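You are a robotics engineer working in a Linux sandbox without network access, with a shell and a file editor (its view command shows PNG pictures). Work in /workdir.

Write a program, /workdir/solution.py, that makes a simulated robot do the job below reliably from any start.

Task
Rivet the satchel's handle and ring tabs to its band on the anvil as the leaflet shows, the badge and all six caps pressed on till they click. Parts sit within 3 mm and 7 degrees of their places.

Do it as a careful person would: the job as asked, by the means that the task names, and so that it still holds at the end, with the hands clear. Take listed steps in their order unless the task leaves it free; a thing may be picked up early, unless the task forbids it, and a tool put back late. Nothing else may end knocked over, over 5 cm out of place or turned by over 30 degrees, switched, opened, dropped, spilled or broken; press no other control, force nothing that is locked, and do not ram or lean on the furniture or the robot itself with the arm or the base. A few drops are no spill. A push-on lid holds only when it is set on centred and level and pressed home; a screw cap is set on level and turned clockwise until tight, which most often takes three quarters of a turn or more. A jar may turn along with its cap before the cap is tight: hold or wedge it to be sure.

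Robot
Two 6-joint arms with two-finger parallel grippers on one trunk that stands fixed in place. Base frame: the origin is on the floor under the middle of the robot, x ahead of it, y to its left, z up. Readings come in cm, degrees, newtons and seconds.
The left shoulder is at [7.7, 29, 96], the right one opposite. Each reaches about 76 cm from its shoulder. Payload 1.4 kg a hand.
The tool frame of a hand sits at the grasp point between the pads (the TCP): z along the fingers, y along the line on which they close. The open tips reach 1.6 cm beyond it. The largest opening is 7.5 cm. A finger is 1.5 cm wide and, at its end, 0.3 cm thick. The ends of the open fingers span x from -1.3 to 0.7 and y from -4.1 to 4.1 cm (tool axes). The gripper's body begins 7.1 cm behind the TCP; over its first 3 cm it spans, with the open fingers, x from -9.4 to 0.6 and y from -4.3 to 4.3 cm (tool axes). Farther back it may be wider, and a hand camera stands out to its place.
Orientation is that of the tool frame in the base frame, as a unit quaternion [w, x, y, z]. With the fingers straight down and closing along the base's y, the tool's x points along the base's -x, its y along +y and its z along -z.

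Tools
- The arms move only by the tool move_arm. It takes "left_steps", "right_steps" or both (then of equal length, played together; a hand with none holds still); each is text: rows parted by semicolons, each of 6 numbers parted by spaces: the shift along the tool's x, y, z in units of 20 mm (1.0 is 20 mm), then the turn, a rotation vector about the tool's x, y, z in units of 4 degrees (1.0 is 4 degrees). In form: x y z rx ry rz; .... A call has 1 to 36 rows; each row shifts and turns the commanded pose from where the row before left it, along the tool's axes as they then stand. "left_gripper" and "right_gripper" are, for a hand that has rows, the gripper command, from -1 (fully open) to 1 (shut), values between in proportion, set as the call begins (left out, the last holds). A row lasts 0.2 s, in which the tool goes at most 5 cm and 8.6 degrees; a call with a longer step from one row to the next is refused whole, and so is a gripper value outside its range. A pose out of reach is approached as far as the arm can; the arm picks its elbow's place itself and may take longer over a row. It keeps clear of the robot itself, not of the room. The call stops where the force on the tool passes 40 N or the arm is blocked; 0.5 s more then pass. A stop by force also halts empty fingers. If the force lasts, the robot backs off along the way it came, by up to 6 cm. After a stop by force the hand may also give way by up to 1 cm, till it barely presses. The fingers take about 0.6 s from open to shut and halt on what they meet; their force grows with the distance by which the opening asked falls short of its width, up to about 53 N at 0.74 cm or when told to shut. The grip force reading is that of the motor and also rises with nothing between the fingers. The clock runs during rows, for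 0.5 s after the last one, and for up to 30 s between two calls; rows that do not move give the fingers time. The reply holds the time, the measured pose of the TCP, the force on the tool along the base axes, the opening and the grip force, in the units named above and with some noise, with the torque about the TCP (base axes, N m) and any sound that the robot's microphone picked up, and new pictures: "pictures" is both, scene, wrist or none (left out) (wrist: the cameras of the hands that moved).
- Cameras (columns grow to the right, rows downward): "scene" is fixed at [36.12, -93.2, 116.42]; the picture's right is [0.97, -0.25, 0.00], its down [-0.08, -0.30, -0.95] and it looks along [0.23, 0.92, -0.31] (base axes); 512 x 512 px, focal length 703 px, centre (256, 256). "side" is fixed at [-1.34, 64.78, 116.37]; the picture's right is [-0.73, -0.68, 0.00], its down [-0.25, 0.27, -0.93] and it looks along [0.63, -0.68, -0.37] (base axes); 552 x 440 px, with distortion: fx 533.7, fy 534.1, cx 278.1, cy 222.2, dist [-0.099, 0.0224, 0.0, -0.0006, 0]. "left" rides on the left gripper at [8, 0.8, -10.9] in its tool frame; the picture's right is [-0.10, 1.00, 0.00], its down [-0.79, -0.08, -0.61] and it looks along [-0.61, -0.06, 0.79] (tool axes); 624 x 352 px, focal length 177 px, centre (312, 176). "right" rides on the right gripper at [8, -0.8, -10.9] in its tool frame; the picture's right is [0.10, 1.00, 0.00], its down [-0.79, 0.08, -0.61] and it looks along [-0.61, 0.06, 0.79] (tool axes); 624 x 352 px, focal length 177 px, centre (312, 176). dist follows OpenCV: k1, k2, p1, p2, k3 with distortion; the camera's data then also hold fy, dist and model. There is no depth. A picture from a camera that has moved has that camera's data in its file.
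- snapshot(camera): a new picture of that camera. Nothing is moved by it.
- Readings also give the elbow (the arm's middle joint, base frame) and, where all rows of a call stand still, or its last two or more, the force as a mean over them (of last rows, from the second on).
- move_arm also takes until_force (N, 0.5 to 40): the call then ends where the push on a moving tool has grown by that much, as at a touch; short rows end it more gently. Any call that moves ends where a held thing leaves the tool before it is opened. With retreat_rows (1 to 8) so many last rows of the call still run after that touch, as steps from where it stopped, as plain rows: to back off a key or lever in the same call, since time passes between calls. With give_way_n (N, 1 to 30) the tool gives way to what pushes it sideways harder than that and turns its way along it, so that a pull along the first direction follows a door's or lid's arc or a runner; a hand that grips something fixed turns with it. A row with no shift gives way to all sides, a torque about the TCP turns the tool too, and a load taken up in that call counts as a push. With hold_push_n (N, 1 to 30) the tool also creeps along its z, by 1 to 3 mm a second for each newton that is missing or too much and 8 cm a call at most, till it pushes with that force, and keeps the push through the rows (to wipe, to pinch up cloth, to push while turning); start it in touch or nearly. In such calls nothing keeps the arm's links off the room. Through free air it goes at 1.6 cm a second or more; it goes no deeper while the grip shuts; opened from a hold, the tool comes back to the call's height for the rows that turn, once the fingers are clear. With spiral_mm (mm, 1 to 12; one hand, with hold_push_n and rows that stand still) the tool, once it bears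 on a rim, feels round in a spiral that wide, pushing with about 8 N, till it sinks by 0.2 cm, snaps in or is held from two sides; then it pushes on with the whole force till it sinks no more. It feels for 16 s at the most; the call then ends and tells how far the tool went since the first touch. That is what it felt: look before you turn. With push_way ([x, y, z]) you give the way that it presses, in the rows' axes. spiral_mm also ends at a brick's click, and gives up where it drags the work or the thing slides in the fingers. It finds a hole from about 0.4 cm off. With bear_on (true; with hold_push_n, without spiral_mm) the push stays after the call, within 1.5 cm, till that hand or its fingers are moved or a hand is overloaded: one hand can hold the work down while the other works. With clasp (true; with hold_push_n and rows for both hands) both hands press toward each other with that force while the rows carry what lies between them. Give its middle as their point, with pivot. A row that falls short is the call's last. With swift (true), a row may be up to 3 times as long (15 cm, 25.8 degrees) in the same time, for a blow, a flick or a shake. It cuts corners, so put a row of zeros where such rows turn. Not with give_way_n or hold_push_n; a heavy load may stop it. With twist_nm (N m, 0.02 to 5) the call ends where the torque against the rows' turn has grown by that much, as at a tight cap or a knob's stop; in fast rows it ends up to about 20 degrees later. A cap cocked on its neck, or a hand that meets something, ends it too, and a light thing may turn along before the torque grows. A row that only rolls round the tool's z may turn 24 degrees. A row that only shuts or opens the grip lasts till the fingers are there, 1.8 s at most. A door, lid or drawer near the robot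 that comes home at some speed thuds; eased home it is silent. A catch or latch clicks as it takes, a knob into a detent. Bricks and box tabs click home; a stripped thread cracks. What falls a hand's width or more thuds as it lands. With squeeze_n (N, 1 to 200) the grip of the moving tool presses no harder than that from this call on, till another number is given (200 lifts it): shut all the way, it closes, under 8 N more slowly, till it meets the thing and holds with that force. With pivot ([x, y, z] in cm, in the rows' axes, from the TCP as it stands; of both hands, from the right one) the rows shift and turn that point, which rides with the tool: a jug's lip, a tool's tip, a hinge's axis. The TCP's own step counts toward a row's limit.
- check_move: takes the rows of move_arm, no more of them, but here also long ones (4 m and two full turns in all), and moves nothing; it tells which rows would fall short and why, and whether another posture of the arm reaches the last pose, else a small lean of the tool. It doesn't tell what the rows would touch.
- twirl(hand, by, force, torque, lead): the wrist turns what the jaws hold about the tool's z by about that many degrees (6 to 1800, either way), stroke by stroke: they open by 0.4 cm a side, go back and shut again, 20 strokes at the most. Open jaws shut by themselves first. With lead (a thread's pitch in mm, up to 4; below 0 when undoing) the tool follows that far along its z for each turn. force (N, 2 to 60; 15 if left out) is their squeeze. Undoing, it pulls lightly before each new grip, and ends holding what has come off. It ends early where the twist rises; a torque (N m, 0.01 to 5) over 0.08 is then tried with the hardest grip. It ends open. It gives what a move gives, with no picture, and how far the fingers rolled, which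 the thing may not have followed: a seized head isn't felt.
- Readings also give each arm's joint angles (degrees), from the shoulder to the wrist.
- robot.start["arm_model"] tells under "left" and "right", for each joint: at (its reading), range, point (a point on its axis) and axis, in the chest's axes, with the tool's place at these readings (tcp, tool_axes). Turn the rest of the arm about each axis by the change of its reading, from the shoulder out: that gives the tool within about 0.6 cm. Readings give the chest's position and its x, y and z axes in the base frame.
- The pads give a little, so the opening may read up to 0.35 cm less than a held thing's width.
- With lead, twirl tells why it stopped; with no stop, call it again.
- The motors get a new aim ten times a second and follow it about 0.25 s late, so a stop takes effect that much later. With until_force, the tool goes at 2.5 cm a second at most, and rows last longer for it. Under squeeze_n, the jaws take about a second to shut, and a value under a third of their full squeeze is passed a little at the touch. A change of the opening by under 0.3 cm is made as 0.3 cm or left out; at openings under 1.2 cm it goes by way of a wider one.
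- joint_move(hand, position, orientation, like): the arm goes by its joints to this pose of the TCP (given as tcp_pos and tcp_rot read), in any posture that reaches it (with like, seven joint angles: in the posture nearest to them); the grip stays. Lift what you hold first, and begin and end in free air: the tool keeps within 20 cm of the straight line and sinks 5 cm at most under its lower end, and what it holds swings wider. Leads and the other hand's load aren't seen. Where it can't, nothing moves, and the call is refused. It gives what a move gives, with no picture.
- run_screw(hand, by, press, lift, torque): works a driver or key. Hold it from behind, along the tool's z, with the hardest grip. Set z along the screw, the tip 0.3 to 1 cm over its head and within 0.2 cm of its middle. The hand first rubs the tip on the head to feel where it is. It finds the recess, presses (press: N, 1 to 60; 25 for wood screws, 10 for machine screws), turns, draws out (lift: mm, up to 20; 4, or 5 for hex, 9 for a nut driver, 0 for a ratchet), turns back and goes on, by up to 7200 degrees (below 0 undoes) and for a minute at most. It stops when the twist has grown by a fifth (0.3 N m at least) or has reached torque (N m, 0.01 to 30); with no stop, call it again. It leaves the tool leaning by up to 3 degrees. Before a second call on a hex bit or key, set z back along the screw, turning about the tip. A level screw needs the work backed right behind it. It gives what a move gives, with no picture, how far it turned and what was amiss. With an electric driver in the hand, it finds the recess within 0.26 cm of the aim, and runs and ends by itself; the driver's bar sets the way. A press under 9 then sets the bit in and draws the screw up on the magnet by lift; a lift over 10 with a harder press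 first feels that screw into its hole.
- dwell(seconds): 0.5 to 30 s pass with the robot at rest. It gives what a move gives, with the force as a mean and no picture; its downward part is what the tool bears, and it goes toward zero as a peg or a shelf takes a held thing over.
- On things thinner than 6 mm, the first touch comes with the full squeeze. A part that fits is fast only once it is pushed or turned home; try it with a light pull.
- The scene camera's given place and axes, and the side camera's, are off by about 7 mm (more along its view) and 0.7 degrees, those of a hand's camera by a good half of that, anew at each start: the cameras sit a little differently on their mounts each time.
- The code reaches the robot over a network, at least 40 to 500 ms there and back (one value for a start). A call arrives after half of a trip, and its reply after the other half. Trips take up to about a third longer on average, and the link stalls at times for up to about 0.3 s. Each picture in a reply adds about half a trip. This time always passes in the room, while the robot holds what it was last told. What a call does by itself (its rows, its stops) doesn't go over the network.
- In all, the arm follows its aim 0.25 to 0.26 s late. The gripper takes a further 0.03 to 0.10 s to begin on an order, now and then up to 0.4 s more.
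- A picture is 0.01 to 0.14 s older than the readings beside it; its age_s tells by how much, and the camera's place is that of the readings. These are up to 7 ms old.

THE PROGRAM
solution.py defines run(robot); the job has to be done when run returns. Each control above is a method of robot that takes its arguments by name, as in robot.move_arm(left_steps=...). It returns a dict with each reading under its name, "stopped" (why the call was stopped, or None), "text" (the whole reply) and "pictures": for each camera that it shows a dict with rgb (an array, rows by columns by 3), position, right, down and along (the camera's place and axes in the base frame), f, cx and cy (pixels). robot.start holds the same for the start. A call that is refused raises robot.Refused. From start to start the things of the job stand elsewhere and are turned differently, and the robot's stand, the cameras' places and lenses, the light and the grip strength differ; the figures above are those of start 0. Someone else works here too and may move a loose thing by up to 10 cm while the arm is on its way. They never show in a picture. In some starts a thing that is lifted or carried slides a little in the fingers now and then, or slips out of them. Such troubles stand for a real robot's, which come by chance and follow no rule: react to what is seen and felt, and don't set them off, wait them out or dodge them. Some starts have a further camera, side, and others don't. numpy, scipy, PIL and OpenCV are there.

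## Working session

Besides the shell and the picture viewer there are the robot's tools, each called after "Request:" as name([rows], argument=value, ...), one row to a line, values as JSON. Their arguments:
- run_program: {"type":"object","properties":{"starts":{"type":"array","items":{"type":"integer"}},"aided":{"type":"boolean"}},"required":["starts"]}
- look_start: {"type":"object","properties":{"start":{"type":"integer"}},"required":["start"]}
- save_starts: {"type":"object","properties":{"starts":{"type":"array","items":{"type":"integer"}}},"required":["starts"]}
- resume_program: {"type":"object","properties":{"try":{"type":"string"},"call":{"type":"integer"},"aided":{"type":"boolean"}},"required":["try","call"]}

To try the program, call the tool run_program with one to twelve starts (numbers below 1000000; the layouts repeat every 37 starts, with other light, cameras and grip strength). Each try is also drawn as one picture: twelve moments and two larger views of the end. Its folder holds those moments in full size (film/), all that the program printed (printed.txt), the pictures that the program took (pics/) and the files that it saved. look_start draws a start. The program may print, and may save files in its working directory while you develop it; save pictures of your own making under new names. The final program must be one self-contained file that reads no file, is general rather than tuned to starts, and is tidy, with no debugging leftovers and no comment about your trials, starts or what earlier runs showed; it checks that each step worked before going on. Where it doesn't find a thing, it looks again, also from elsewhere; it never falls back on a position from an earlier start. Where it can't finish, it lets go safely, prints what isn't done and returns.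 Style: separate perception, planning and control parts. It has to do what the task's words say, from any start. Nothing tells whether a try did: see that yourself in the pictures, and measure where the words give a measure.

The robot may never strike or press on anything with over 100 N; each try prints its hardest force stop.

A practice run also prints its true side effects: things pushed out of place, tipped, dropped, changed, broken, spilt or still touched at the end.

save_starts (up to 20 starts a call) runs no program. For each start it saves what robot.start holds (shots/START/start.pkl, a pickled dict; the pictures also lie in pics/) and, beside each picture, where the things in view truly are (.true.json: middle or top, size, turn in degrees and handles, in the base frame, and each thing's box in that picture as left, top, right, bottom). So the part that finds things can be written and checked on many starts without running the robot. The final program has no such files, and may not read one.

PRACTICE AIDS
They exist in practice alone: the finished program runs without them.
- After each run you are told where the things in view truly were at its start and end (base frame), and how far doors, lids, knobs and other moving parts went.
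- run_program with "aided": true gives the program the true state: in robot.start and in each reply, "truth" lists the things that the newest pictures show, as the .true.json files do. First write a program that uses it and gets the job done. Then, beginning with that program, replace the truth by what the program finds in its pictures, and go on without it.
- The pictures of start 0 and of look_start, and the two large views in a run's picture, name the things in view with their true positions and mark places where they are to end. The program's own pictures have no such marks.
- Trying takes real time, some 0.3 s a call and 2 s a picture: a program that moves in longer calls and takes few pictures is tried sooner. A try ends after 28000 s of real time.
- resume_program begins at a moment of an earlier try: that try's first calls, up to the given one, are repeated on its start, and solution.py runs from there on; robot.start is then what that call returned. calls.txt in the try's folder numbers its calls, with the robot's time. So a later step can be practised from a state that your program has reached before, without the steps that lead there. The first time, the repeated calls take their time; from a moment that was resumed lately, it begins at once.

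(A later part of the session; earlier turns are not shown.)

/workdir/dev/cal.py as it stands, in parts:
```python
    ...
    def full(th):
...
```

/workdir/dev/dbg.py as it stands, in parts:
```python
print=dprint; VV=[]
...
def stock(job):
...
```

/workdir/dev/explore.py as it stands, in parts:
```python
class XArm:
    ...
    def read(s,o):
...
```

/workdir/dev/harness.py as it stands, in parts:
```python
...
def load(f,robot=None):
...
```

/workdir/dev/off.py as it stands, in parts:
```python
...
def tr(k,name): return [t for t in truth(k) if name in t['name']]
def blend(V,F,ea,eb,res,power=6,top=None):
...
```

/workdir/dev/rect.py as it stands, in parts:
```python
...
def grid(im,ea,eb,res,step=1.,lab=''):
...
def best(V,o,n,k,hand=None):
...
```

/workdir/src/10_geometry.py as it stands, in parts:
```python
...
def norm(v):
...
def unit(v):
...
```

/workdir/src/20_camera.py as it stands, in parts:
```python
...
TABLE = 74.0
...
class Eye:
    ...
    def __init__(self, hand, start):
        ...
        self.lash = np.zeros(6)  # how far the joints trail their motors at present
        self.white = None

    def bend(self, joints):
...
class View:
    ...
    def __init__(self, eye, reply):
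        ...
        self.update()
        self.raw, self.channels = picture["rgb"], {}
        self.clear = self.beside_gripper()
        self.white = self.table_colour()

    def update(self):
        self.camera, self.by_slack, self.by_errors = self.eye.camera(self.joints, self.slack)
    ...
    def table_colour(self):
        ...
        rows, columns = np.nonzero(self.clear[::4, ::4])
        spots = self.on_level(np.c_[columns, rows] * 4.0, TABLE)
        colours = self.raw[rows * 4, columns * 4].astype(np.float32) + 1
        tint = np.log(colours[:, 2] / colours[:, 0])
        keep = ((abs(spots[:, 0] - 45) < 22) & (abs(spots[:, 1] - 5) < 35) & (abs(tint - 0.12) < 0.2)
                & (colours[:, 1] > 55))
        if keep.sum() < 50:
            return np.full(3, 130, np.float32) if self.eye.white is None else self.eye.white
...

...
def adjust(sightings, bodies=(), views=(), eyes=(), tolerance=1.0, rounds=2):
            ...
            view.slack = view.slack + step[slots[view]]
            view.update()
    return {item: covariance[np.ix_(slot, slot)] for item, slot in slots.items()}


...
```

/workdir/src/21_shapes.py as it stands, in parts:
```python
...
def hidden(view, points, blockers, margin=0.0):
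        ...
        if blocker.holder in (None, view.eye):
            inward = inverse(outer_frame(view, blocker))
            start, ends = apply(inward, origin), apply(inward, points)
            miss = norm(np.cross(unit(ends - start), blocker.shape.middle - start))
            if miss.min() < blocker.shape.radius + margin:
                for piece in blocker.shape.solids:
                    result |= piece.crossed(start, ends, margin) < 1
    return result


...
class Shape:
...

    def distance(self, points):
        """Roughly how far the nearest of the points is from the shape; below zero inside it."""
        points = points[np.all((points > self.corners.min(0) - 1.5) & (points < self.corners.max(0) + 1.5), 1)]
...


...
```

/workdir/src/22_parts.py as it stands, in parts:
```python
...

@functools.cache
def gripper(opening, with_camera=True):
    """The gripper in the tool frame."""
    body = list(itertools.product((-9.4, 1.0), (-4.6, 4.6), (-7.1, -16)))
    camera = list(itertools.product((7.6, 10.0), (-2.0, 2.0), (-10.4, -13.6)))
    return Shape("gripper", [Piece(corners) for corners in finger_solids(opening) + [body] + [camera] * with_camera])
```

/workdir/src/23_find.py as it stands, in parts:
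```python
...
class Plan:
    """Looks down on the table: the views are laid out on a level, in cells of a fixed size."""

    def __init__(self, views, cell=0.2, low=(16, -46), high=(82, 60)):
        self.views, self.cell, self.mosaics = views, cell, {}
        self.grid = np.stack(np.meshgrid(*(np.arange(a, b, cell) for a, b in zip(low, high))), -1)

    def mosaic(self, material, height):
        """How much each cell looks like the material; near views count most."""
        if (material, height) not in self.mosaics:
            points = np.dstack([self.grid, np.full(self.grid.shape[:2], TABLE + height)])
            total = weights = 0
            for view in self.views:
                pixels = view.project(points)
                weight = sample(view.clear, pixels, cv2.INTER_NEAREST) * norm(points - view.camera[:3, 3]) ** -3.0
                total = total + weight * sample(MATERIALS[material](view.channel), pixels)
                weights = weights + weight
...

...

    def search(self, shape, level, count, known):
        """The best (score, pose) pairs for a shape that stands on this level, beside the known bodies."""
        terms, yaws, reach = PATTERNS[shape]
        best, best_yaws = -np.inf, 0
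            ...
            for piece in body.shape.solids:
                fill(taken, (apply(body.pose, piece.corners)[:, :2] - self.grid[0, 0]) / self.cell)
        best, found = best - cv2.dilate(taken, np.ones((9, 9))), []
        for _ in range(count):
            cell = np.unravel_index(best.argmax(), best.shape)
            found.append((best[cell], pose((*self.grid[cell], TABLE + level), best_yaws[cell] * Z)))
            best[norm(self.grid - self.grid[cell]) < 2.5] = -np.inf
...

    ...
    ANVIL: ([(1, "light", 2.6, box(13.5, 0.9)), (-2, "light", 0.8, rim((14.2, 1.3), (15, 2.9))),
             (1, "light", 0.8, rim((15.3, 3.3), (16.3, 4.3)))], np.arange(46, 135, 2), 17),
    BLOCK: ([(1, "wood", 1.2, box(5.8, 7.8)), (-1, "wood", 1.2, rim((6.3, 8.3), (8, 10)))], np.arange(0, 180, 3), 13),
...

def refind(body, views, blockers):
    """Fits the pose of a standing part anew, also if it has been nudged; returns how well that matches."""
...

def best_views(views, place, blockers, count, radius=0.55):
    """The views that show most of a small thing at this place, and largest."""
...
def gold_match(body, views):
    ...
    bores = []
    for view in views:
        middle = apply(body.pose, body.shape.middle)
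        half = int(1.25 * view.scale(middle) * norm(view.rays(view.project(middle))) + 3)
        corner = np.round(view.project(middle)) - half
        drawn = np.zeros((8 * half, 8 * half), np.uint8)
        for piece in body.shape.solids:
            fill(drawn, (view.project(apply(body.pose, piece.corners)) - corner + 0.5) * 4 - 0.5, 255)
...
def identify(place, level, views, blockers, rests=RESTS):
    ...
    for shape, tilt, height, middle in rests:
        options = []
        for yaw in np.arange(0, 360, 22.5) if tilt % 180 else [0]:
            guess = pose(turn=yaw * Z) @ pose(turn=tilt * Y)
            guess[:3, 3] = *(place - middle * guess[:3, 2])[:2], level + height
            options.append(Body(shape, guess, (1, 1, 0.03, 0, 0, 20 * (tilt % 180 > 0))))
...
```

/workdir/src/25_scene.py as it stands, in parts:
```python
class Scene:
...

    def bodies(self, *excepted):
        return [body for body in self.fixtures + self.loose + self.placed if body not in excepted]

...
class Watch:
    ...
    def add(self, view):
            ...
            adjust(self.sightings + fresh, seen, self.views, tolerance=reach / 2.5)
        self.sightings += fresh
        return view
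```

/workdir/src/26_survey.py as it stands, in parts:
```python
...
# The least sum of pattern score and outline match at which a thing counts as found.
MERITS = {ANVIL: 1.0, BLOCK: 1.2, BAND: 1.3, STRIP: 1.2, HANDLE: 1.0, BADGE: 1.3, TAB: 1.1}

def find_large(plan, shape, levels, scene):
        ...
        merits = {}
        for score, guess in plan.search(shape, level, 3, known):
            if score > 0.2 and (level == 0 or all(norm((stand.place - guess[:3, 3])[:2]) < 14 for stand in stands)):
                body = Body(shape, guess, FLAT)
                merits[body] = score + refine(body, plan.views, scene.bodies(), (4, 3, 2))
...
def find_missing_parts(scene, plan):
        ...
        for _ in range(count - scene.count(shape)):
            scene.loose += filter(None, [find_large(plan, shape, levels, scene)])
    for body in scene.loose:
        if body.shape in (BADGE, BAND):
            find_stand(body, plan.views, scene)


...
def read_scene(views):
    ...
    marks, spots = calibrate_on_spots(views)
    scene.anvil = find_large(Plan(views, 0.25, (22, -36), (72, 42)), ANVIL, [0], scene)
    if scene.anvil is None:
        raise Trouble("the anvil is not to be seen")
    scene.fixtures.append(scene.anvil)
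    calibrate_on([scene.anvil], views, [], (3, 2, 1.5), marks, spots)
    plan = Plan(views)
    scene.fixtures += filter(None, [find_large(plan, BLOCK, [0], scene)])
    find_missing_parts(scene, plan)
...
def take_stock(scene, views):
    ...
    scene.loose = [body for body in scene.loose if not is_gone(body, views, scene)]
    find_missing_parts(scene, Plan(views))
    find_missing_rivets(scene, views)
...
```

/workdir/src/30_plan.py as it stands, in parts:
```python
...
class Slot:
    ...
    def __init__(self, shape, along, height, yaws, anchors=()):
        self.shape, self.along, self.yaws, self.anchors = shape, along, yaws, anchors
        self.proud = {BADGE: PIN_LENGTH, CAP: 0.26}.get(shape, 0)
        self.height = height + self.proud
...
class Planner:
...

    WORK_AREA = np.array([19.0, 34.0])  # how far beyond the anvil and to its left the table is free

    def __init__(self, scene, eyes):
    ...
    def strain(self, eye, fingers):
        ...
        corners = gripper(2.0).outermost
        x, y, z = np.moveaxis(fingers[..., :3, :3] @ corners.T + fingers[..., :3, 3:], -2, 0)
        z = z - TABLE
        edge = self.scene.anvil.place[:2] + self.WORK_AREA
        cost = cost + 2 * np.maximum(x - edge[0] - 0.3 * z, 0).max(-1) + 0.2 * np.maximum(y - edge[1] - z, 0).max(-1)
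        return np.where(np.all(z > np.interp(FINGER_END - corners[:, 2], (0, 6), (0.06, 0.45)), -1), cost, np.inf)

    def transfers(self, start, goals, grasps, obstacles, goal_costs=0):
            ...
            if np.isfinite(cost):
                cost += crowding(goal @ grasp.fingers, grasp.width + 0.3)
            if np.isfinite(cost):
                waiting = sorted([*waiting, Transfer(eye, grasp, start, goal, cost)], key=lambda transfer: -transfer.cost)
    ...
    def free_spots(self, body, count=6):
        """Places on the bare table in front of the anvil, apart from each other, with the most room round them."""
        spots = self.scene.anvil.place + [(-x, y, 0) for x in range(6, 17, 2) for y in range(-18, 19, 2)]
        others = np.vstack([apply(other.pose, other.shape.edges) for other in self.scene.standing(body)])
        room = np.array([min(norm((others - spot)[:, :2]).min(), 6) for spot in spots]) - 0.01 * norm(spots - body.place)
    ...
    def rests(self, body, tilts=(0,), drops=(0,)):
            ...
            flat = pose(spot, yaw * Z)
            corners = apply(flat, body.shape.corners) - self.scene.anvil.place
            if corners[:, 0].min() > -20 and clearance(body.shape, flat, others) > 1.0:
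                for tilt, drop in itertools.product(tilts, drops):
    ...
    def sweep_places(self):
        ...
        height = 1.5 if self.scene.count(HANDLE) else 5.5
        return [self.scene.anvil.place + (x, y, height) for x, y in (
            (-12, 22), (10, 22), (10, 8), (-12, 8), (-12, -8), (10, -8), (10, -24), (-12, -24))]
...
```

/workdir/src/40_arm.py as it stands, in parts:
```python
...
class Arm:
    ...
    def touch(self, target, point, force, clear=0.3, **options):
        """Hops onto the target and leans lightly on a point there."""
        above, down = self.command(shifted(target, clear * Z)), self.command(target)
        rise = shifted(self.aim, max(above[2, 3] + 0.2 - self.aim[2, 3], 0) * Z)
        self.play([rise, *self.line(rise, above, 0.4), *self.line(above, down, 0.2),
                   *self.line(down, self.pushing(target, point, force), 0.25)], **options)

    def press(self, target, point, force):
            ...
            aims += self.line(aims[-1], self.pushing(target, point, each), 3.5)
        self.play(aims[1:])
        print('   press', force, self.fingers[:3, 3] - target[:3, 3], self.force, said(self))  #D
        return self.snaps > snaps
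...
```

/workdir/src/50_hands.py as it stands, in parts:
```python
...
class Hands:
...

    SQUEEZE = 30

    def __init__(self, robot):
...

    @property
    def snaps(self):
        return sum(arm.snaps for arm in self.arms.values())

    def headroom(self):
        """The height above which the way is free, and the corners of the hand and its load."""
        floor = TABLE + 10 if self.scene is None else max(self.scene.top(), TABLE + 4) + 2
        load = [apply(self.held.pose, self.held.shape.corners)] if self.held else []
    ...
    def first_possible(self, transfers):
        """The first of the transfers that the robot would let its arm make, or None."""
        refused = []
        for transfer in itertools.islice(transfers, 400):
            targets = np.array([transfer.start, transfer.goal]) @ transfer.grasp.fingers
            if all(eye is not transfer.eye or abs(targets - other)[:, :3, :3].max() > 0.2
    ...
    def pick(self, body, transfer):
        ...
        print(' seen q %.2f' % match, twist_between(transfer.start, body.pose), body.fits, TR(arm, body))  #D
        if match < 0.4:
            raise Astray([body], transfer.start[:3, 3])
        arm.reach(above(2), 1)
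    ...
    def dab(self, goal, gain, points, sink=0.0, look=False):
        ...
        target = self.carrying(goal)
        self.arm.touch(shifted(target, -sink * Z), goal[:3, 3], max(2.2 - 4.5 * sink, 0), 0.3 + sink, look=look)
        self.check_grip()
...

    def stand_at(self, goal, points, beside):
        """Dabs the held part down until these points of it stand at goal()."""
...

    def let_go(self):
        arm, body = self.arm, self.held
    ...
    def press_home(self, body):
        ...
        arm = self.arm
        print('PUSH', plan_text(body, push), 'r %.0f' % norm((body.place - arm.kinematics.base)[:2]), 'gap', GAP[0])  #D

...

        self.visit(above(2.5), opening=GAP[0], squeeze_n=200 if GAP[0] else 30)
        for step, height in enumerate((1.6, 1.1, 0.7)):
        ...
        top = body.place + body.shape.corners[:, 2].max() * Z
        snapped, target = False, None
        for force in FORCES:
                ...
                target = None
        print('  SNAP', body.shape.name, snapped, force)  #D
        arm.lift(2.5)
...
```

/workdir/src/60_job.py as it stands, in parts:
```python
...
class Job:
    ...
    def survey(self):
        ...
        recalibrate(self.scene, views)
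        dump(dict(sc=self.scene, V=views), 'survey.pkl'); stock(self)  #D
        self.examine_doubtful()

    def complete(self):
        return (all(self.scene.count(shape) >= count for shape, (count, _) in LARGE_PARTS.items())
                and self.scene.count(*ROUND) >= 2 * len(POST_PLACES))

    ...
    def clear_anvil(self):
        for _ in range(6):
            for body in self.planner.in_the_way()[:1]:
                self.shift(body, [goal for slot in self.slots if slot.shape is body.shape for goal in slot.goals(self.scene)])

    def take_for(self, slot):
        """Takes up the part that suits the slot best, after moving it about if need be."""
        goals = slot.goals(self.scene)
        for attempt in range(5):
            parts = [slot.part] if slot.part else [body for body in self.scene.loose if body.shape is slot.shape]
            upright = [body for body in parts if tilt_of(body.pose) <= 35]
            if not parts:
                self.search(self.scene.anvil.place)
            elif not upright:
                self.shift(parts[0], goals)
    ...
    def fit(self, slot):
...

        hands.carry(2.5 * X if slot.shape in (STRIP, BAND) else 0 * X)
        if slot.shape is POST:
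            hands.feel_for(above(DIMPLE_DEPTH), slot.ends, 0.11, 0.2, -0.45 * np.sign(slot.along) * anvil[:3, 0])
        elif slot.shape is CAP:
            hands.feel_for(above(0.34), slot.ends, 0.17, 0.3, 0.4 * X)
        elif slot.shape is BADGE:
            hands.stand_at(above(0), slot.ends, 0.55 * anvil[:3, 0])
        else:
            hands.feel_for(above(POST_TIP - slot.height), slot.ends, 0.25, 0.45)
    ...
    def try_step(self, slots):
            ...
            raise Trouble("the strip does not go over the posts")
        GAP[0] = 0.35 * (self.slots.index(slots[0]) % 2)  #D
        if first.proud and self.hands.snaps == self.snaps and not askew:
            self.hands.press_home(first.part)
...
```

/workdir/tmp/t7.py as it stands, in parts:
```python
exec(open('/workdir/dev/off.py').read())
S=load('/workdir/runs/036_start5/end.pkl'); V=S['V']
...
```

```bash
cd /workdir && cp -r src tmp/src_ctx7a && cat > tmp/e1.py <<'E'
import sys; sys.path.insert(0,'/workdir/dev'); from sub import sub
# bench frame
sub('20','''        self.white = None
''','''        self.bench, self.white = pose((45, 0, TABLE)), None  # where to take the table's colour, and the last one
''')
sub('20','''        self.raw, self.channels = picture["rgb"], {}
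        self.clear = self.beside_gripper()
        self.white = self.table_colour()

''','''        self.raw = picture["rgb"]
        self.balance()

    def balance(self):
        self.clear = self.beside_gripper()
        self.white, self.channels = self.table_colour(), {}

''')
sub('20','''        spots = self.on_level(np.c_[columns, rows] * 4.0, TABLE)
''','''        spots = apply(inverse(self.eye.bench), self.on_level(np.c_[columns, rows] * 4.0, TABLE))
''')
sub('20','''        keep = ((abs(spots[:, 0] - 45) < 22) & (abs(spots[:, 1] - 5) < 35) & (abs(tint - 0.12) < 0.2)
                & (colours[:, 1] > 55))
''','''        keep = np.all(abs(spots - 5 * Y) < (21, 35, np.inf), 1) & (abs(tint - 0.12) < 0.2) & (colours[:, 1] > 55)
''')
sub('24','''        view.update()
        view.clear = view.beside_gripper()
''','''        view.update()
        view.balance()
''')
sub('23','''    """Looks down on the table: the views are laid out on a level, in cells of a fixed size."""

    def __init__(self, views, cell=0.2, low=(16, -46), high=(82, 60)):
        self.views, self.cell, self.mosaics = views, cell, {}
''','''    """Looks down on the table: the views are laid out on a level of the bench, in cells of a fixed size."""

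    def __init__(self, views, bench, cell=0.2, low=(-27, -38), high=(30, 54)):
        self.views, self.bench, self.cell, self.mosaics = views, bench, cell, {}
''')
sub('23','''            points = np.dstack([self.grid, np.full(self.grid.shape[:2], TABLE + height)])
''','''            points = apply(self.bench, np.dstack([self.grid, np.full(self.grid.shape[:2], height)]))
''')
sub('23','''                fill(taken, (apply(body.pose, piece.corners)[:, :2] - self.grid[0, 0]) / self.cell)
''','''                corners = apply(inverse(self.bench) @ body.pose, piece.corners)
                fill(taken, (corners[:, :2] - self.grid[0, 0]) / self.cell)
''')
sub('23','''pose((*self.grid[cell], TABLE + level), best_yaws[cell] * Z)))''','''self.bench @ pose((*self.grid[cell], level), best_yaws[cell] * Z)))''')
sub('23','np.arange(46, 135, 2), 17','np.arange(20, 161, 2), 17')
sub('26','''    scene.anvil = find_large(Plan(views, 0.25, (22, -36), (72, 42)), ANVIL, [0], scene)
''','''    scene.anvil = find_large(Plan(views, pose(TABLE * Z), 0.25, (22, -36), (76, 42)), ANVIL, [0], scene)
''')
sub('26','''    calibrate_on([scene.anvil], views, [], (3, 2, 1.5), marks, spots)
    plan = Plan(views)
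''','''    for view in views:
        view.eye.bench = scene.bench
        view.balance()
    calibrate_on([scene.anvil], views, [], (3, 2, 1.5), marks, spots)
    plan = Plan(views, scene.bench)
''')
sub('26','find_missing_parts(scene, Plan(views))','find_missing_parts(scene, Plan(views, scene.bench))')
sub('25','''    def bodies(self, *excepted):
''','''    @property
    def bench(self):
        """The frame of the table: under the anvil's middle, x away from the front edge, y along the anvil."""
        return self.anvil.pose @ pose(turn=-90 * Z)

    def bodies(self, *excepted):
''')
sub('30','''        x, y, z = np.moveaxis(fingers[..., :3, :3] @ corners.T + fingers[..., :3, 3:], -2, 0)
        z = z - TABLE
        edge = self.scene.anvil.place[:2] + self.WORK_AREA
        cost = cost + 2 * np.maximum(x - edge[0] - 0.3 * z, 0).max(-1) + 0.2 * np.maximum(y - edge[1] - z, 0).max(-1)
''','''        fingers = inverse(self.scene.bench) @ fingers
        x, y, z = np.moveaxis(fingers[..., :3, :3] @ corners.T + fingers[..., :3, 3:], -2, 0)
        cost += 2 * np.maximum(x - self.BACK - 0.3 * z, 0).max(-1) + 0.2 * np.maximum(y - self.LEFT - z, 0).max(-1)
''')
sub('30','''    WORK_AREA = np.array([19.0, 34.0])  # how far beyond the anvil and to its left the table is free
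''','''    FRONT, BACK, LEFT = -20, 19, 34  # how far the table is free, in the frame of the bench
''')
sub('30','''        spots = self.scene.anvil.place + [(-x, y, 0) for x in range(6, 17, 2) for y in range(-18, 19, 2)]
''','''        spots = apply(self.scene.bench, [(-x, y, 0) for x in range(6, 17, 2) for y in range(-18, 19, 2)])
''')
sub('30','''            corners = apply(flat, body.shape.corners) - self.scene.anvil.place
            if corners[:, 0].min() > -20 and clearance''','''            corners = apply(inverse(self.scene.bench) @ flat, body.shape.corners)
            if corners[:, 0].min() > self.FRONT and clearance''')
sub('30','''        return [self.scene.anvil.place + (x, y, height) for x, y in (''','''        return [apply(self.scene.bench, (x, y, height)) for x, y in (''')
# watch
sub('25','''        self.sightings += fresh
        return view
''','''        self.sightings += fresh
        for body in seen:
            if body not in self.scene.placed:
                body.pose = body.guess
        return view
''')
# hiding
sub('21','''            inward = inverse(outer_frame(view, blocker))
            start, ends = apply(inward, origin), apply(inward, points)
            miss = norm(np.cross(unit(ends - start), blocker.shape.middle - start))
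            if miss.min() < blocker.shape.radius + margin:
                for piece in blocker.shape.solids:
                    result |= piece.crossed(start, ends, margin) < 1
    return result
''','''            result |= blocker.shape.hides(outer_frame(view, blocker), origin, points, margin)
    return result
''')
sub('21','''    def distance(self, points):
''','''    def hides(self, placed, origin, points, margin):
        """Which of the points lie behind the shape at this pose, as seen from the origin."""
        start, ends = apply(inverse(placed), origin), apply(inverse(placed), points)
        if norm(np.cross(unit(ends - start), self.middle - start)).min() > self.radius + margin:
            return np.zeros(len(points), bool)
        return np.any([piece.crossed(start, ends, margin) < 1 for piece in self.solids], 0)

    def distance(self, points):
''')
sub('30','''        options = []
        holds = np.array([grasp.fingers for grasp in grasps])
        for eye in self.eyes:
''','''        @functools.cache
        def blindness(eye, grasp):
            cameras = [shifted(start @ grasp.fingers @ inverse(eye.grip), rise * Z)[:3, 3] for rise in (1.2, 3)]
            spot = apply(start, [grasp.point_in_part])
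            return sum(3 * any(body.shape.hides(body.pose, camera, spot, 0.3)[0] for body in obstacles
                               if body.shape in (HANDLE, TAB, ANVIL, BADGE, BAND, STRIP)) for camera in cameras)

        options = []
        holds = np.array([grasp.fingers for grasp in grasps])
        for eye in self.eyes:
''')
sub('30','''                cost += crowding(goal @ grasp.fingers, grasp.width + 0.3)
''','''                cost += crowding(goal @ grasp.fingers, grasp.width + 0.3) + blindness(eye, grasp)
''')
E
python3 tmp/e1.py && python3 - <<'E'
import re
s=open('/workdir/src/23_find.py').read()
a=s.index('def refind('); b=s.index('def best_views(')
new='''def likely_poses(body, views, blockers, poses, axes, count=3):
    """Yields those of the poses, each shifted by up to 1.2 cm along two axes, that suit the views best."""
    shifts = np.array(list(itertools.product(np.arange(-12, 13) / 10, repeat=2))) @ axes
    scores, shown = np.zeros((2, len(poses), len(shifts)))
    for view in views:
        placed = outer_frame(view, body)
        inward = inverse(view.camera) @ placed @ inverse(body.pose)
        offsets = shifts @ inward[:3, :3].T
        for look, points, _, normals in outline_samples(view, body, blockers, spacing=2 + body.shape.radius / 4):
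            steps = normals * np.maximum(0.06 * view.scale(apply(placed, points)), 1)[:, None]
            for k, each in enumerate(poses):
                pixels = view.pixels(apply(inward @ each, points) + offsets[:, None])
                inside, outside = view.values(look[0], pixels - steps), view.values(look[0], pixels + steps)
                clear = sample(view.clear, pixels, cv2.INTER_NEAREST)
                scores[k] += np.sum(np.sqrt(ramp(contrast(look, inside, outside), 0.02, 0.3)) * clear, 1)
                shown[k] += clear.sum(1)
    scores = scores / np.maximum(shown, 0.7 * shown.max() + 1) - 0.03 * norm(shifts)
    for _ in range(count):
        k, j = np.unravel_index(scores.argmax(), scores.shape)
        scores[max(k - 2, 0):k + 3, norm(shifts - shifts[j]) < 0.35] = -np.inf
        yield shifted(poses[k], shifts[j])


def refit(body, match_at, poses, axes, views, blockers, doubt):
    """Fits the body's pose from where it was, or from a likely pose if that matches better by
    more than the doubt; returns the match."""
    start = body.pose
    fits = [(match_at(start), body.pose)]
    if fits[0][0] < 1 - doubt:
        body.pose = start
        fits += [(match_at(each), body.pose) for each in list(likely_poses(body, views[:2], blockers, poses, axes))]
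    match, body.pose = max(fits, key=lambda fit: fit[0] + doubt * (fit is fits[0]))
    body.fits = [round(float(f[0]), 2) for f in fits]  #D
    return match


def refind(body, views, blockers):
    """Fits the pose of a standing part anew, also if it has been nudged; returns how well that matches."""
    spins = body.shape in ROUND and tilt_of(body.pose) % 140 < 40
    sweep = 0 if spins else min(50 / body.shape.radius, 20)

    def match_at(start):
        body.pose = start
        body.expect((0.15, 0.15, 0.02, 0, 0, sweep / 6))
        match = refine(body, views, blockers, (4, 3, 2, 1.5))
        return min(match, 0.2 + least_match([trace(view, body, 1.5, blockers) for view in views], body))

    poses = [nudged(body.pose, np.r_[0 * Z, turn * Z]) for turn in np.unique(np.linspace(-sweep, sweep, 15))]
    return refit(body, match_at, poses, np.array([X, Y]), views, blockers, 0.1)


def track(body, view, blockers):
    """Fits the pose of a held part, also if it has slid between the fingers; returns how well that matches."""
    def match_at(start):
        body.pose = start
        body.expect((0.1, 0.03, 0.06, 1, 2, 0) if body.shape in ROUND else (0.1, 0.03, 0.08, 0.5, 0.7, 0.5))
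        return refine(body, [view], blockers, (3, 2, 1.5))

    pivot = pose((0.2, 0, FINGER_END - 0.5))
    turns = np.linspace(-1, 1, 21) * min(130 / body.shape.radius, 30) * (body.shape not in ROUND)
    poses = [pivot @ pose(turn=turn * Y) @ inverse(pivot) @ body.pose for turn in np.unique(turns)]
    return refit(body, match_at, poses, np.array([X, Z]), [view], blockers, 0.3 if body.shape in ROUND else 0.05)


'''
open('/workdir/src/23_find.py','w').write(s[:a]+new+s[b:])
E
cat > tmp/e2.py <<'E'
import sys; sys.path.insert(0,'/workdir/dev'); from sub import sub
sub('40','''        """Hops onto the target and leans lightly on a point there."""
        above, down = self.command(shifted(target, clear * Z)), self.command(target)
        rise = shifted(self.aim, max(above[2, 3] + 0.2 - self.aim[2, 3], 0) * Z)
        self.play([rise, *self.line(rise, above, 0.4), *self.line(above, down, 0.2),
                   *self.line(down, self.pushing(target, point, force), 0.25)], **options)
''','''        """Hops onto the target and leans lightly on a point there. The aim hops much higher than
        the fingers do, as friction holds them back both ways."""
        top, above, down = (self.command(shifted(target, height * Z)) for height in (clear + 1.1, clear, 0))
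        rise = shifted(self.aim, max(top[2, 3] - self.aim[2, 3], 0) * Z)
        self.play([*self.line(self.aim, rise, 0.8), *self.line(rise, top, 0.5), *self.line(top, above, 0.6),
                   *self.line(above, down, 0.2), *self.line(down, self.pushing(target, point, force), 0.3)], **options)
''')
sub('40','''        self.play(aims[1:])
''','''        self.play(aims[1:], squeeze_n=200)
''')
sub('50','max(2.2 - 4.5 * sink, 0), 0.3 + sink, look=look)','self.TOUCH - 4.5 * sink, 0.3 + sink, look=look)')
sub('50','''    SQUEEZE = 30
''','''    SQUEEZE, TOUCH = 30, 3.6  # the forces of a grip and of a dab, in N
''')
sub('50','''        refused = []
        for transfer in itertools.islice(transfers, 400):
''','''        refused = []
        for transfer in itertools.takewhile(lambda _: len(refused) < 40, itertools.islice(transfers, 400)):
''')
sub('50','''        if match < 0.4:
            raise''','''        if match < 0.4 and len(trace(views[0], body, 1, self.scene.bodies()).points) > 7:
            raise''')
s=open('/workdir/src/50_hands.py').read()
a=s.index('    def stand_at('); b=s.index('    def let_go(')
new='''    def press_held(self):
        """Presses the held part on where it stands, harder each time; tells whether it has snapped."""
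        arm = self.arm
        target = arm.fingers
        for force in FORCES:
            snapped = arm.press(target, apply(target, self.held.place), force)
            moved = twist_between(target, arm.fingers)
            if snapped or arm.reply["stopped"] or norm(moved[:3]) > 0.5:
                break
        print('  SNAPHELD', self.held.shape.name, snapped, force, 'tilt %.0f' % angle_between(target[:3, 2], -Z), 'r %.0f' % norm((target[:3, 3] - arm.kinematics.base)[:2]), 'w', arm.opening, moved)  #D
        return snapped

'''
s=s[:a]+new+s[b:]
a=s.index('        snapped, target = False, None'); b=s.index("        print('  SNAP', body")
new='''        for _ in range(6):
            arm.touch(above(0), top, self.TOUCH)
            error = twist_between(above(0), arm.fingers)
            print('   on top', error[:3], arm.force, arm.opening)  #D
            if norm(error[:2]) < 0.15:
                break
            arm.allow_for(0.5 * error)
        target = shifted(above(0), error[:3])
        for force in FORCES:
            snapped = arm.press(target, top, force)
            if snapped or arm.reply["stopped"] or norm(twist_between(target, arm.fingers)[:3]) > 0.35:
                break
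'''
s=s[:a]+new+s[b:]
s=s.replace("opening=GAP[0], squeeze_n=200 if GAP[0] else 30)","opening=0.35, squeeze_n=200)").replace(", 'gap', GAP[0])",")")
open('/workdir/src/50_hands.py','w').write(s)
sub('30','{BADGE: PIN_LENGTH, CAP: 0.26}','{BADGE: 0.14, CAP: 0.15}')
sub('60','''        hands.carry(2.5 * X if slot.shape in (STRIP, BAND) else 0 * X)
''','''        hands.carry(-2.5 * anvil[:3, 1] * (slot.shape in (STRIP, BAND)))
''')
sub('60','''        elif slot.shape is CAP:
            hands.feel_for(above(0.34), slot.ends, 0.17, 0.3, 0.4 * X)
        elif slot.shape is BADGE:
            hands.stand_at(above(0), slot.ends, 0.55 * anvil[:3, 0])
''','''        elif slot.proud:
            for _ in range(2):
                if slot.shape is CAP:
                    hands.feel_for(above(0.45), [0 * Z], 0.2, 0.3, 0.4 * X)
                else:
                    hands.feel_for(above(PIN_LENGTH - slot.proud), [0 * Z], 0.1, 0.2, 0.55 * anvil[:3, 0])
                if hands.press_held():
                    break
                hands.arm.lift(2)
            else:
                hands.feel_for(above(0.45 if slot.shape is CAP else 0.16), [0 * Z], 0.1, 0.2, 0.5 * anvil[:3, 0])
''')
sub('60','''        GAP[0] = 0.35 * (self.slots.index(slots[0]) % 2)  #D
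''','')
E
python3 tmp/e2.py; sed -i 's/GAP=\[0\]; FORCES=.*/FORCES=(20,25,29,33,36,39)/' dev/dbg.py; ./mk.sh; grep -n "proud" src/*.py
```

```text
src/30_plan.py:27:    centred. The badge and the caps stand proud of their places until they are pressed."""
src/30_plan.py:31:        self.proud = {BADGE: 0.14, CAP: 0.15}.get(shape, 0)
src/30_plan.py:32:        self.height = height + self.proud
src/60_job.py:158:        elif slot.proud:
src/60_job.py:163:                    hands.feel_for(above(PIN_LENGTH - slot.proud), [0 * Z], 0.1, 0.2, 0.55 * anvil[:3, 0])
src/60_job.py:230:        if first.proud and self.hands.snaps == self.snaps and not askew:
src/60_job.py:232:        if self.hands.snaps > self.snaps if first.proud else not askew:
src/60_job.py:233:            first.part.pose = shifted(first.part.pose, -first.proud * Z)
```

```bash
cd /workdir && grep STOCK runs/037_start5/dev.txt | head -2 | cut -c1-300; cat > tmp/t9.py <<'E'
exec(open('/workdir/dev/off.py').read())
ims=[]
for k in (25,5):
    S=load('/workdir/runs/037_start%d/survey.pkl'%k); V=S['V']; sc=S['sc']
    for v in V: v.eye.bench=sc.bench; v.update(); v.balance()
    ims.append(np.rot90(blend(V,shifted(sc.bench,(2.15 if k==25 else .3)*Z),(-27,30),(-38,54),.08,3)*140))
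    print(tr(k,'tab'),[(b.shape.name,b.place) for b in sc.fixtures],tr(k,'post'))
    if k==25:
        P=Plan(V,sc.bench); print(P.search(STRIP,2.0,4,[b for b in sc.loose if b.shape is BAND]))
from PIL import Image
Image.fromarray(np.clip(np.vstack(ims),0,255).astype(np.uint8)).save('/workdir/tmp/a.png')
E
python3 tmp/t9.py | cut -c1-900
```

```text
STOCK band(56.7,23.8,76.0) strip(58.9,30.1,76.0) handle(70.7,4.8,73.9) badge(46.9,-1.0,75.4) ring tab(42.9,7.1,74.0) cap(39.7,-2.7,74.5 t90) cap(38.0,4.7,74.0) cap(64.5,-6.1,74.0) post(46.9,5.6,74.0) post(56.0,-28.6,74.1) cap(40.4,-9.8,74.0) cap(49.8,-6.5,74.0) cap(67.1,-20.2,74.0) post(36.9,8.2,74.
STOCK band(56.7,23.8,75.9) handle(70.7,4.9,73.9) badge(46.9,-0.9,75.4) ring tab(43.0,7.3,74.0) cap(38.0,4.6,74.0) cap(64.5,-5.9,74.0) cap(40.2,-9.4,74.0) cap(49.9,-6.6,74.0) cap(67.2,-20.0,74.0) cap(39.9,-3.1,74.0) strip(59.0,30.2,76.0) ring tab(63.0,0.6,74.0)
[{'name': 'ring tab', 'centre': [55.7, 8.7, 75.5], 'size': [2.9, 3.1, 3.0], 'yaw': -147.0, 'tilt': 0, 'foot_top_z': [74.0, 77.0], 'box': [312, 193, 325, 204]}, {'name': 'ring tab', 'centre': [64.2, -8.9, 75.5], 'size': [2.9, 3.1, 3.0], 'yaw': -98.0, 'tilt': 0, 'foot_top_z': [74.0, 77.0]}] [('anvil', array([57.59, -3.16, 74.  ])), ('rivet block', array([ 36.13, -16.5 ,  74.  ])), ('rack', array([69.06, 21.88, 74.  ])), ('badge stand', array([48.28, -2.21, 74.  ]))] [{'name': 'rivet post', 'centre': [64.8, -1.8, 74.8], 'size': [1.1, 1.1, 1.6], 'yaw': 147.0, 'tilt': 0, 'foot_top_z': [74.0, 75.6]}, {'name': 'rivet post', 'centre': [71.3, -9.2, 74.8], 'size': [1.1, 1.1, 1.6], 'yaw': 166.0, 'tilt': 0, 'foot_top_z': [74.0, 75.6]}]
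[(np.float32(0.2882747), array([[  0.66,   0.75,   0.  ,  31.03],
       [ -0.75,   0.66,   0.  , -22.09],
       [  0.  ,  -0.  ,   1.  ,  76.  ],
       [  0.  ,   0.  ,   0.  ,   1.  ]])), (np.float32(0.2876248), array([[ 0.72,  0.69,  0.  , 71.33],
       [-0.69,  0.72,  0.  , 24.2 ],
       [ 0.  , -0.  ,  1.  , 76.  ],
       [ 0.  ,  0.  ,  0.  ,  1.  ]])), (np.float32(0.2810733), array([[ 0.73, -0.68,  0.  , 58.44],
       [ 0.68,  0.73,  0.  , -2.6 ],
       [-0.  , -0.  ,  1.  , 76.  ],
       [ 0.  ,  0.  ,  0.  ,  1.  ]])), (np.float32(0.27570593), array([[  0.64,   0.76,   0.  ,  33.  ],
       [ -0.76,   0.64,   0.  , -23.8 ],
       [  0.  ,  -0.  ,   1.  ,  76.  ],
       [  0.  ,   0.  ,   0.  ,   1.  ]]))]
[{'name': 'ring tab', 'centre': [43.1, 7.3, 75.5], 'size': [2.9, 3.1, 3.0], 'yaw': 167.0, 'tilt': 0, 'foot_top_z': [74.0, 77.0], 'box': [254, 134, 272, 148]}, {'name': 'ring tab', 'centre': [63.1, 0.4, 75.5], 'size': [2.9, 3.1, 3.0], 'yaw': 175.0, 'tilt': 0, 'foot_top_z': [74.0, 77.0]}] [('anvil', array([56.86,  3.86, 74.  ])), ('rivet block', array([ 51.42, -20.92,  74.  ])), ('rack', array([57.75, 26.98, 74.  ])), ('badge stand', array([46.91, -0.98, 74.  ]))] [{'name': 'rivet post', 'centre': [45.5, -27.7, 74.8], 'size': [1.1, 1.1, 1.6], 'yaw': 73.0, 'tilt': 0, 'foot_top_z': [74.0, 75.6]}, {'name': 'rivet post', 'centre': [47.8, -9.4, 74.8], 'size': [1.1, 1.1, 1.6], 'yaw': -14.0, 'tilt': 0, 'foot_top_z': [74.0, 75.6]}, {'name': 'rivet post', 'centre': [56.7, -28.1, 74.8], 'size': [1.1, 1.1, 1.6], 'yaw': 173.0, 'tilt': 0, 'foot_top_z': [74.0, 75.6]}, {'name': 'rivet post', 'centre': [3
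```

View /workdir/tmp/a.png

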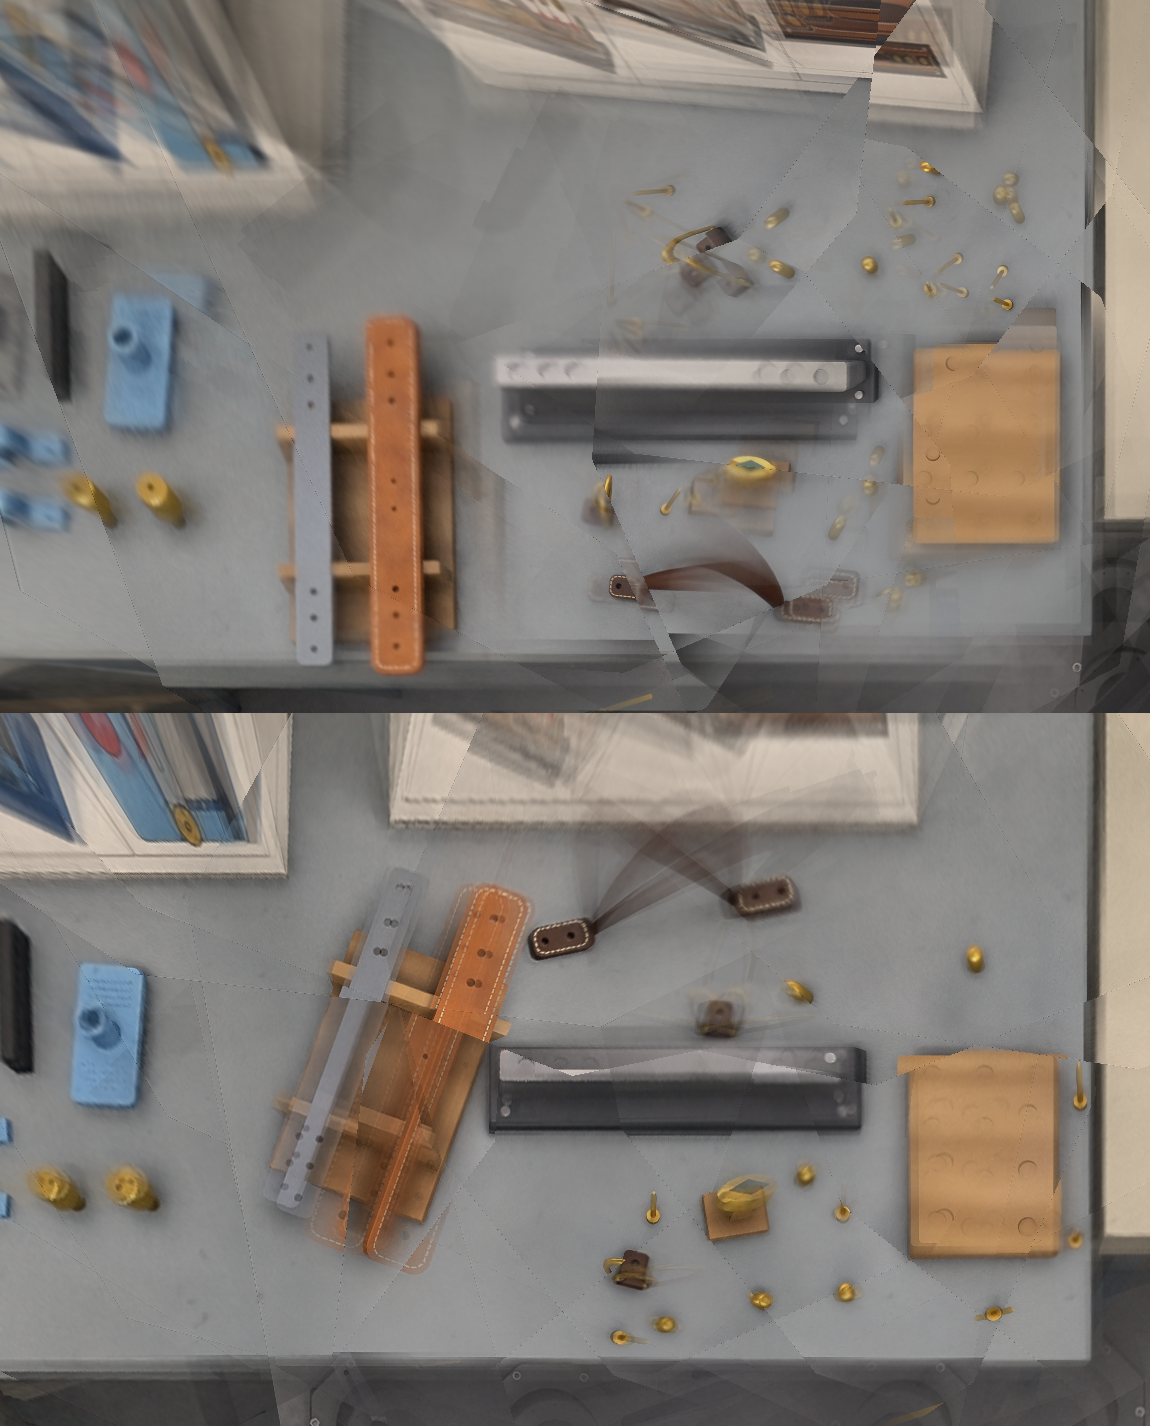

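```bash
cd /workdir && cat > tmp/e3.py <<'E'
import sys; sys.path.insert(0,'/workdir/dev'); from sub import sub
sub('23','''    def __init__(self, views, bench, cell=0.2, low=(-27, -38), high=(30, 54)):
        self.views, self.bench, self.cell, self.mosaics = views, bench, cell, {}
''','''    def __init__(self, views, bench, screens=(), cell=0.2, low=(-27, -38), high=(30, 54)):
        self.views, self.bench, self.screens, self.cell, self.mosaics = views, bench, screens, cell, {}
''')
sub('23','''        """How much each cell looks like the material; near views count most."""
''','''        """How much each cell looks like the material. Near views count most, and those hardly in
        which a screen may hide the cell."""
''')
sub('23','''                pixels = view.project(points)
                weight = sample(view.clear, pixels, cv2.INTER_NEAREST) * norm(points - view.camera[:3, 3]) ** -3.0
''','''                pixels, trust = view.project(points), np.full_like(view.clear, 30)
                for body in self.screens:
                    for piece in body.shape.solids:
                        fill(trust, view.project(apply(body.pose, piece.corners)))
                weight = sample(view.clear * trust, pixels, cv2.INTER_NEAREST) * norm(points - view.camera[:3, 3]) ** -3.0
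''')
sub('23','''    def search(self, shape, level, count, known):
        """The best (score, pose) pairs for a shape that stands on this level, beside the known bodies."""
''','''    def search(self, shape, level, count, known, stands=()):
        """The best (score, pose) pairs for a shape on this level, beside the known bodies and over the stands."""
''')
sub('23','''        best, found = best - cv2.dilate(taken, np.ones((9, 9))), []
''','''        best, found = best - cv2.dilate(taken, np.ones((9, 9))), []
        for stand in stands:
            best -= norm(self.grid - apply(inverse(self.bench), stand.place)[:2]) > stand.shape.radius
''')
sub('26','''        for score, guess in plan.search(shape, level, 3, known):
            if score > 0.2 and (level == 0 or all(norm((stand.place - guess[:3, 3])[:2]) < 14 for stand in stands)):
''','''        for score, guess in plan.search(shape, level, 3, known, stands * (level > 0)):
            if score > 0.2:
''')
sub('26','Plan(views, pose(TABLE * Z), 0.25,','Plan(views, pose(TABLE * Z), (), 0.25,')
sub('26','plan = Plan(views, scene.bench)','plan = Plan(views, scene.bench, [scene.anvil])')
sub('26','Plan(views, scene.bench))','Plan(views, scene.bench, [scene.anvil, *scene.placed]))')
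sub('26','STRIP: 1.2,','STRIP: 1.1,')
sub('26','''            scene.loose += filter(None, [find_large(plan, shape, levels, scene)])
    for body in scene.loose:
        if body.shape in (BADGE, BAND):
            find_stand(body, plan.views, scene)
''','''            for body in filter(None, [find_large(plan, shape, levels, scene)]):
                scene.loose.append(body)
                if shape in (BADGE, BAND):
                    find_stand(body, plan.views, scene)
''')
sub('60','''stock(self)  #D
        self.examine_doubtful()

    def complete''','''stock(self)  #D
        if not self.complete():
            self.search(self.scene.anvil.place)
        self.examine_doubtful()

    def complete''')
E
python3 tmp/e3.py; (python3 tmp/t8.py 25 > tmp/o1.txt 2>&1 & python3 tmp/t8.py 5 > tmp/o2.txt 2>&1; wait); grep -v rivets tmp/o1.txt | cut -c1-220 ; grep -v rivets tmp/o2.txt | cut -c1-220
```

```text
  cand anvil 0 [(array([58., -3.]), 1.47), (array([55., -6.]), 1.15), (array([59., -2.]), 1.19)]
  cand rivet block 0 [(array([ 36., -17.]), 1.52), (array([ 34., -15.]), 0.88), (array([ 38., -19.]), 0.87)]
  cand band 2.0 [(array([67., 19.]), 1.42), (array([68., 18.]), 1.09), (array([65., 21.]), 1.06)]
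  cand strip 2.0 [(array([72., 24.]), 1.17), (array([73., 23.]), 0.87), (array([70., 26.]), 0.88)]
  cand handle 0 [(array([43.,  7.]), 1.49), (array([45.,  8.]), 0.64), (array([41.,  5.]), 0.61)]
  cand badge 1.4 [(array([48., -2.]), 1.36), (array([89., 26.]), 0.76), (array([98., 12.]), 0.71)]
  cand ring tab 0 [(array([47., -1.]), 0.8), (array([50., -3.]), 0.74), (array([64., -9.]), 1.07)]
  cand ring tab 1.2 []
  cand ring tab 0 [(array([47., -1.]), 0.8), (array([50., -3.]), 0.74), (array([64., -9.]), 1.07)]
  cand ring tab 1.2 []
t 35.362407481
t 36.535481526
gone []
  cand ring tab 0 [(array([64., -9.]), 1.19), (array([56.,  8.]), 1.02), (array([47., -1.]), 0.69)]
  cand ring tab 0 [(array([56.,  8.]), 1.02), (array([47., -1.]), 0.69), (array([50., -3.]), 0.62)]
  cand ring tab 1.2 [(array([ 40., -25.]), 0.29), (array([ 44., -12.]), 0.29), (array([ 41., -13.]), 0.32)]
t 62.497120418
25 [57.63 -3.17 74.  ] 44.69479880959352 band(66.7,19.4,76.0) strip(71.4,24.3,76.0) handle(43.4,6.7,74.0) badge(48.4,-2.3,75.4) ring tab(64.2,-9.2,74.0) cap(57.2,-27.9,74.0) cap(61.3,-14.2,74.0) cap(40.8,-7.4,74.0) cap(5
['270236', '257608']
  cand anvil 0 [(array([76.,  7.]), 0.57), (array([57.,  4.]), 1.28), (array([74.,  9.]), 0.56)]
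  cand rivet block 0 [(array([ 51., -21.]), 1.57), (array([ 53., -21.]), 0.95), (array([ 49., -21.]), 0.91)]
  cand band 2.0 [(array([57., 24.]), 1.59), (array([55., 24.]), 1.21), (array([59., 23.]), 1.2)]
  cand strip 2.0 [(array([59., 30.]), 1.51), (array([57., 31.]), 1.08), (array([61., 29.]), 1.1)]
  cand handle 0 [(array([70.,  5.]), 1.34), (array([69.,  2.]), 0.66), (array([79., -7.]), 0.73)]
  cand badge 1.4 [(array([47., -1.]), 1.57), (array([75., 44.]), 0.93), (array([73., 41.]), 0.98)]
  cand ring tab 0 [(array([43.,  7.]), 1.48), (array([45., -1.]), 0.91), (array([46., 47.]), 0.76)]
  cand ring tab 0 [(array([45., -1.]), 0.91), (array([46., 47.]), 0.76), (array([49., 46.]), 0.85)]
  cand ring tab 1.2 []
t 35.3482874
t 36.860964605999996
gone []
  cand ring tab 0 [(array([46., 46.]), 0.79), (array([49., 46.]), 0.9), (array([63.,  0.]), 1.15)]
t 56.455031868
5 [56.85  3.87 74.  ] 89.98507646215461 band(56.7,23.8,76.0) strip(58.9,30.1,76.0) handle(70.7,4.8,73.9) badge(46.9,-1.0,75.4) ring tab(42.9,7.1,74.0) ring tab(63.0,0.3,74.0) cap(39.7,-2.7,74.5) cap(37.9,4.7,74.0) cap(64
['270964', '262868']
```

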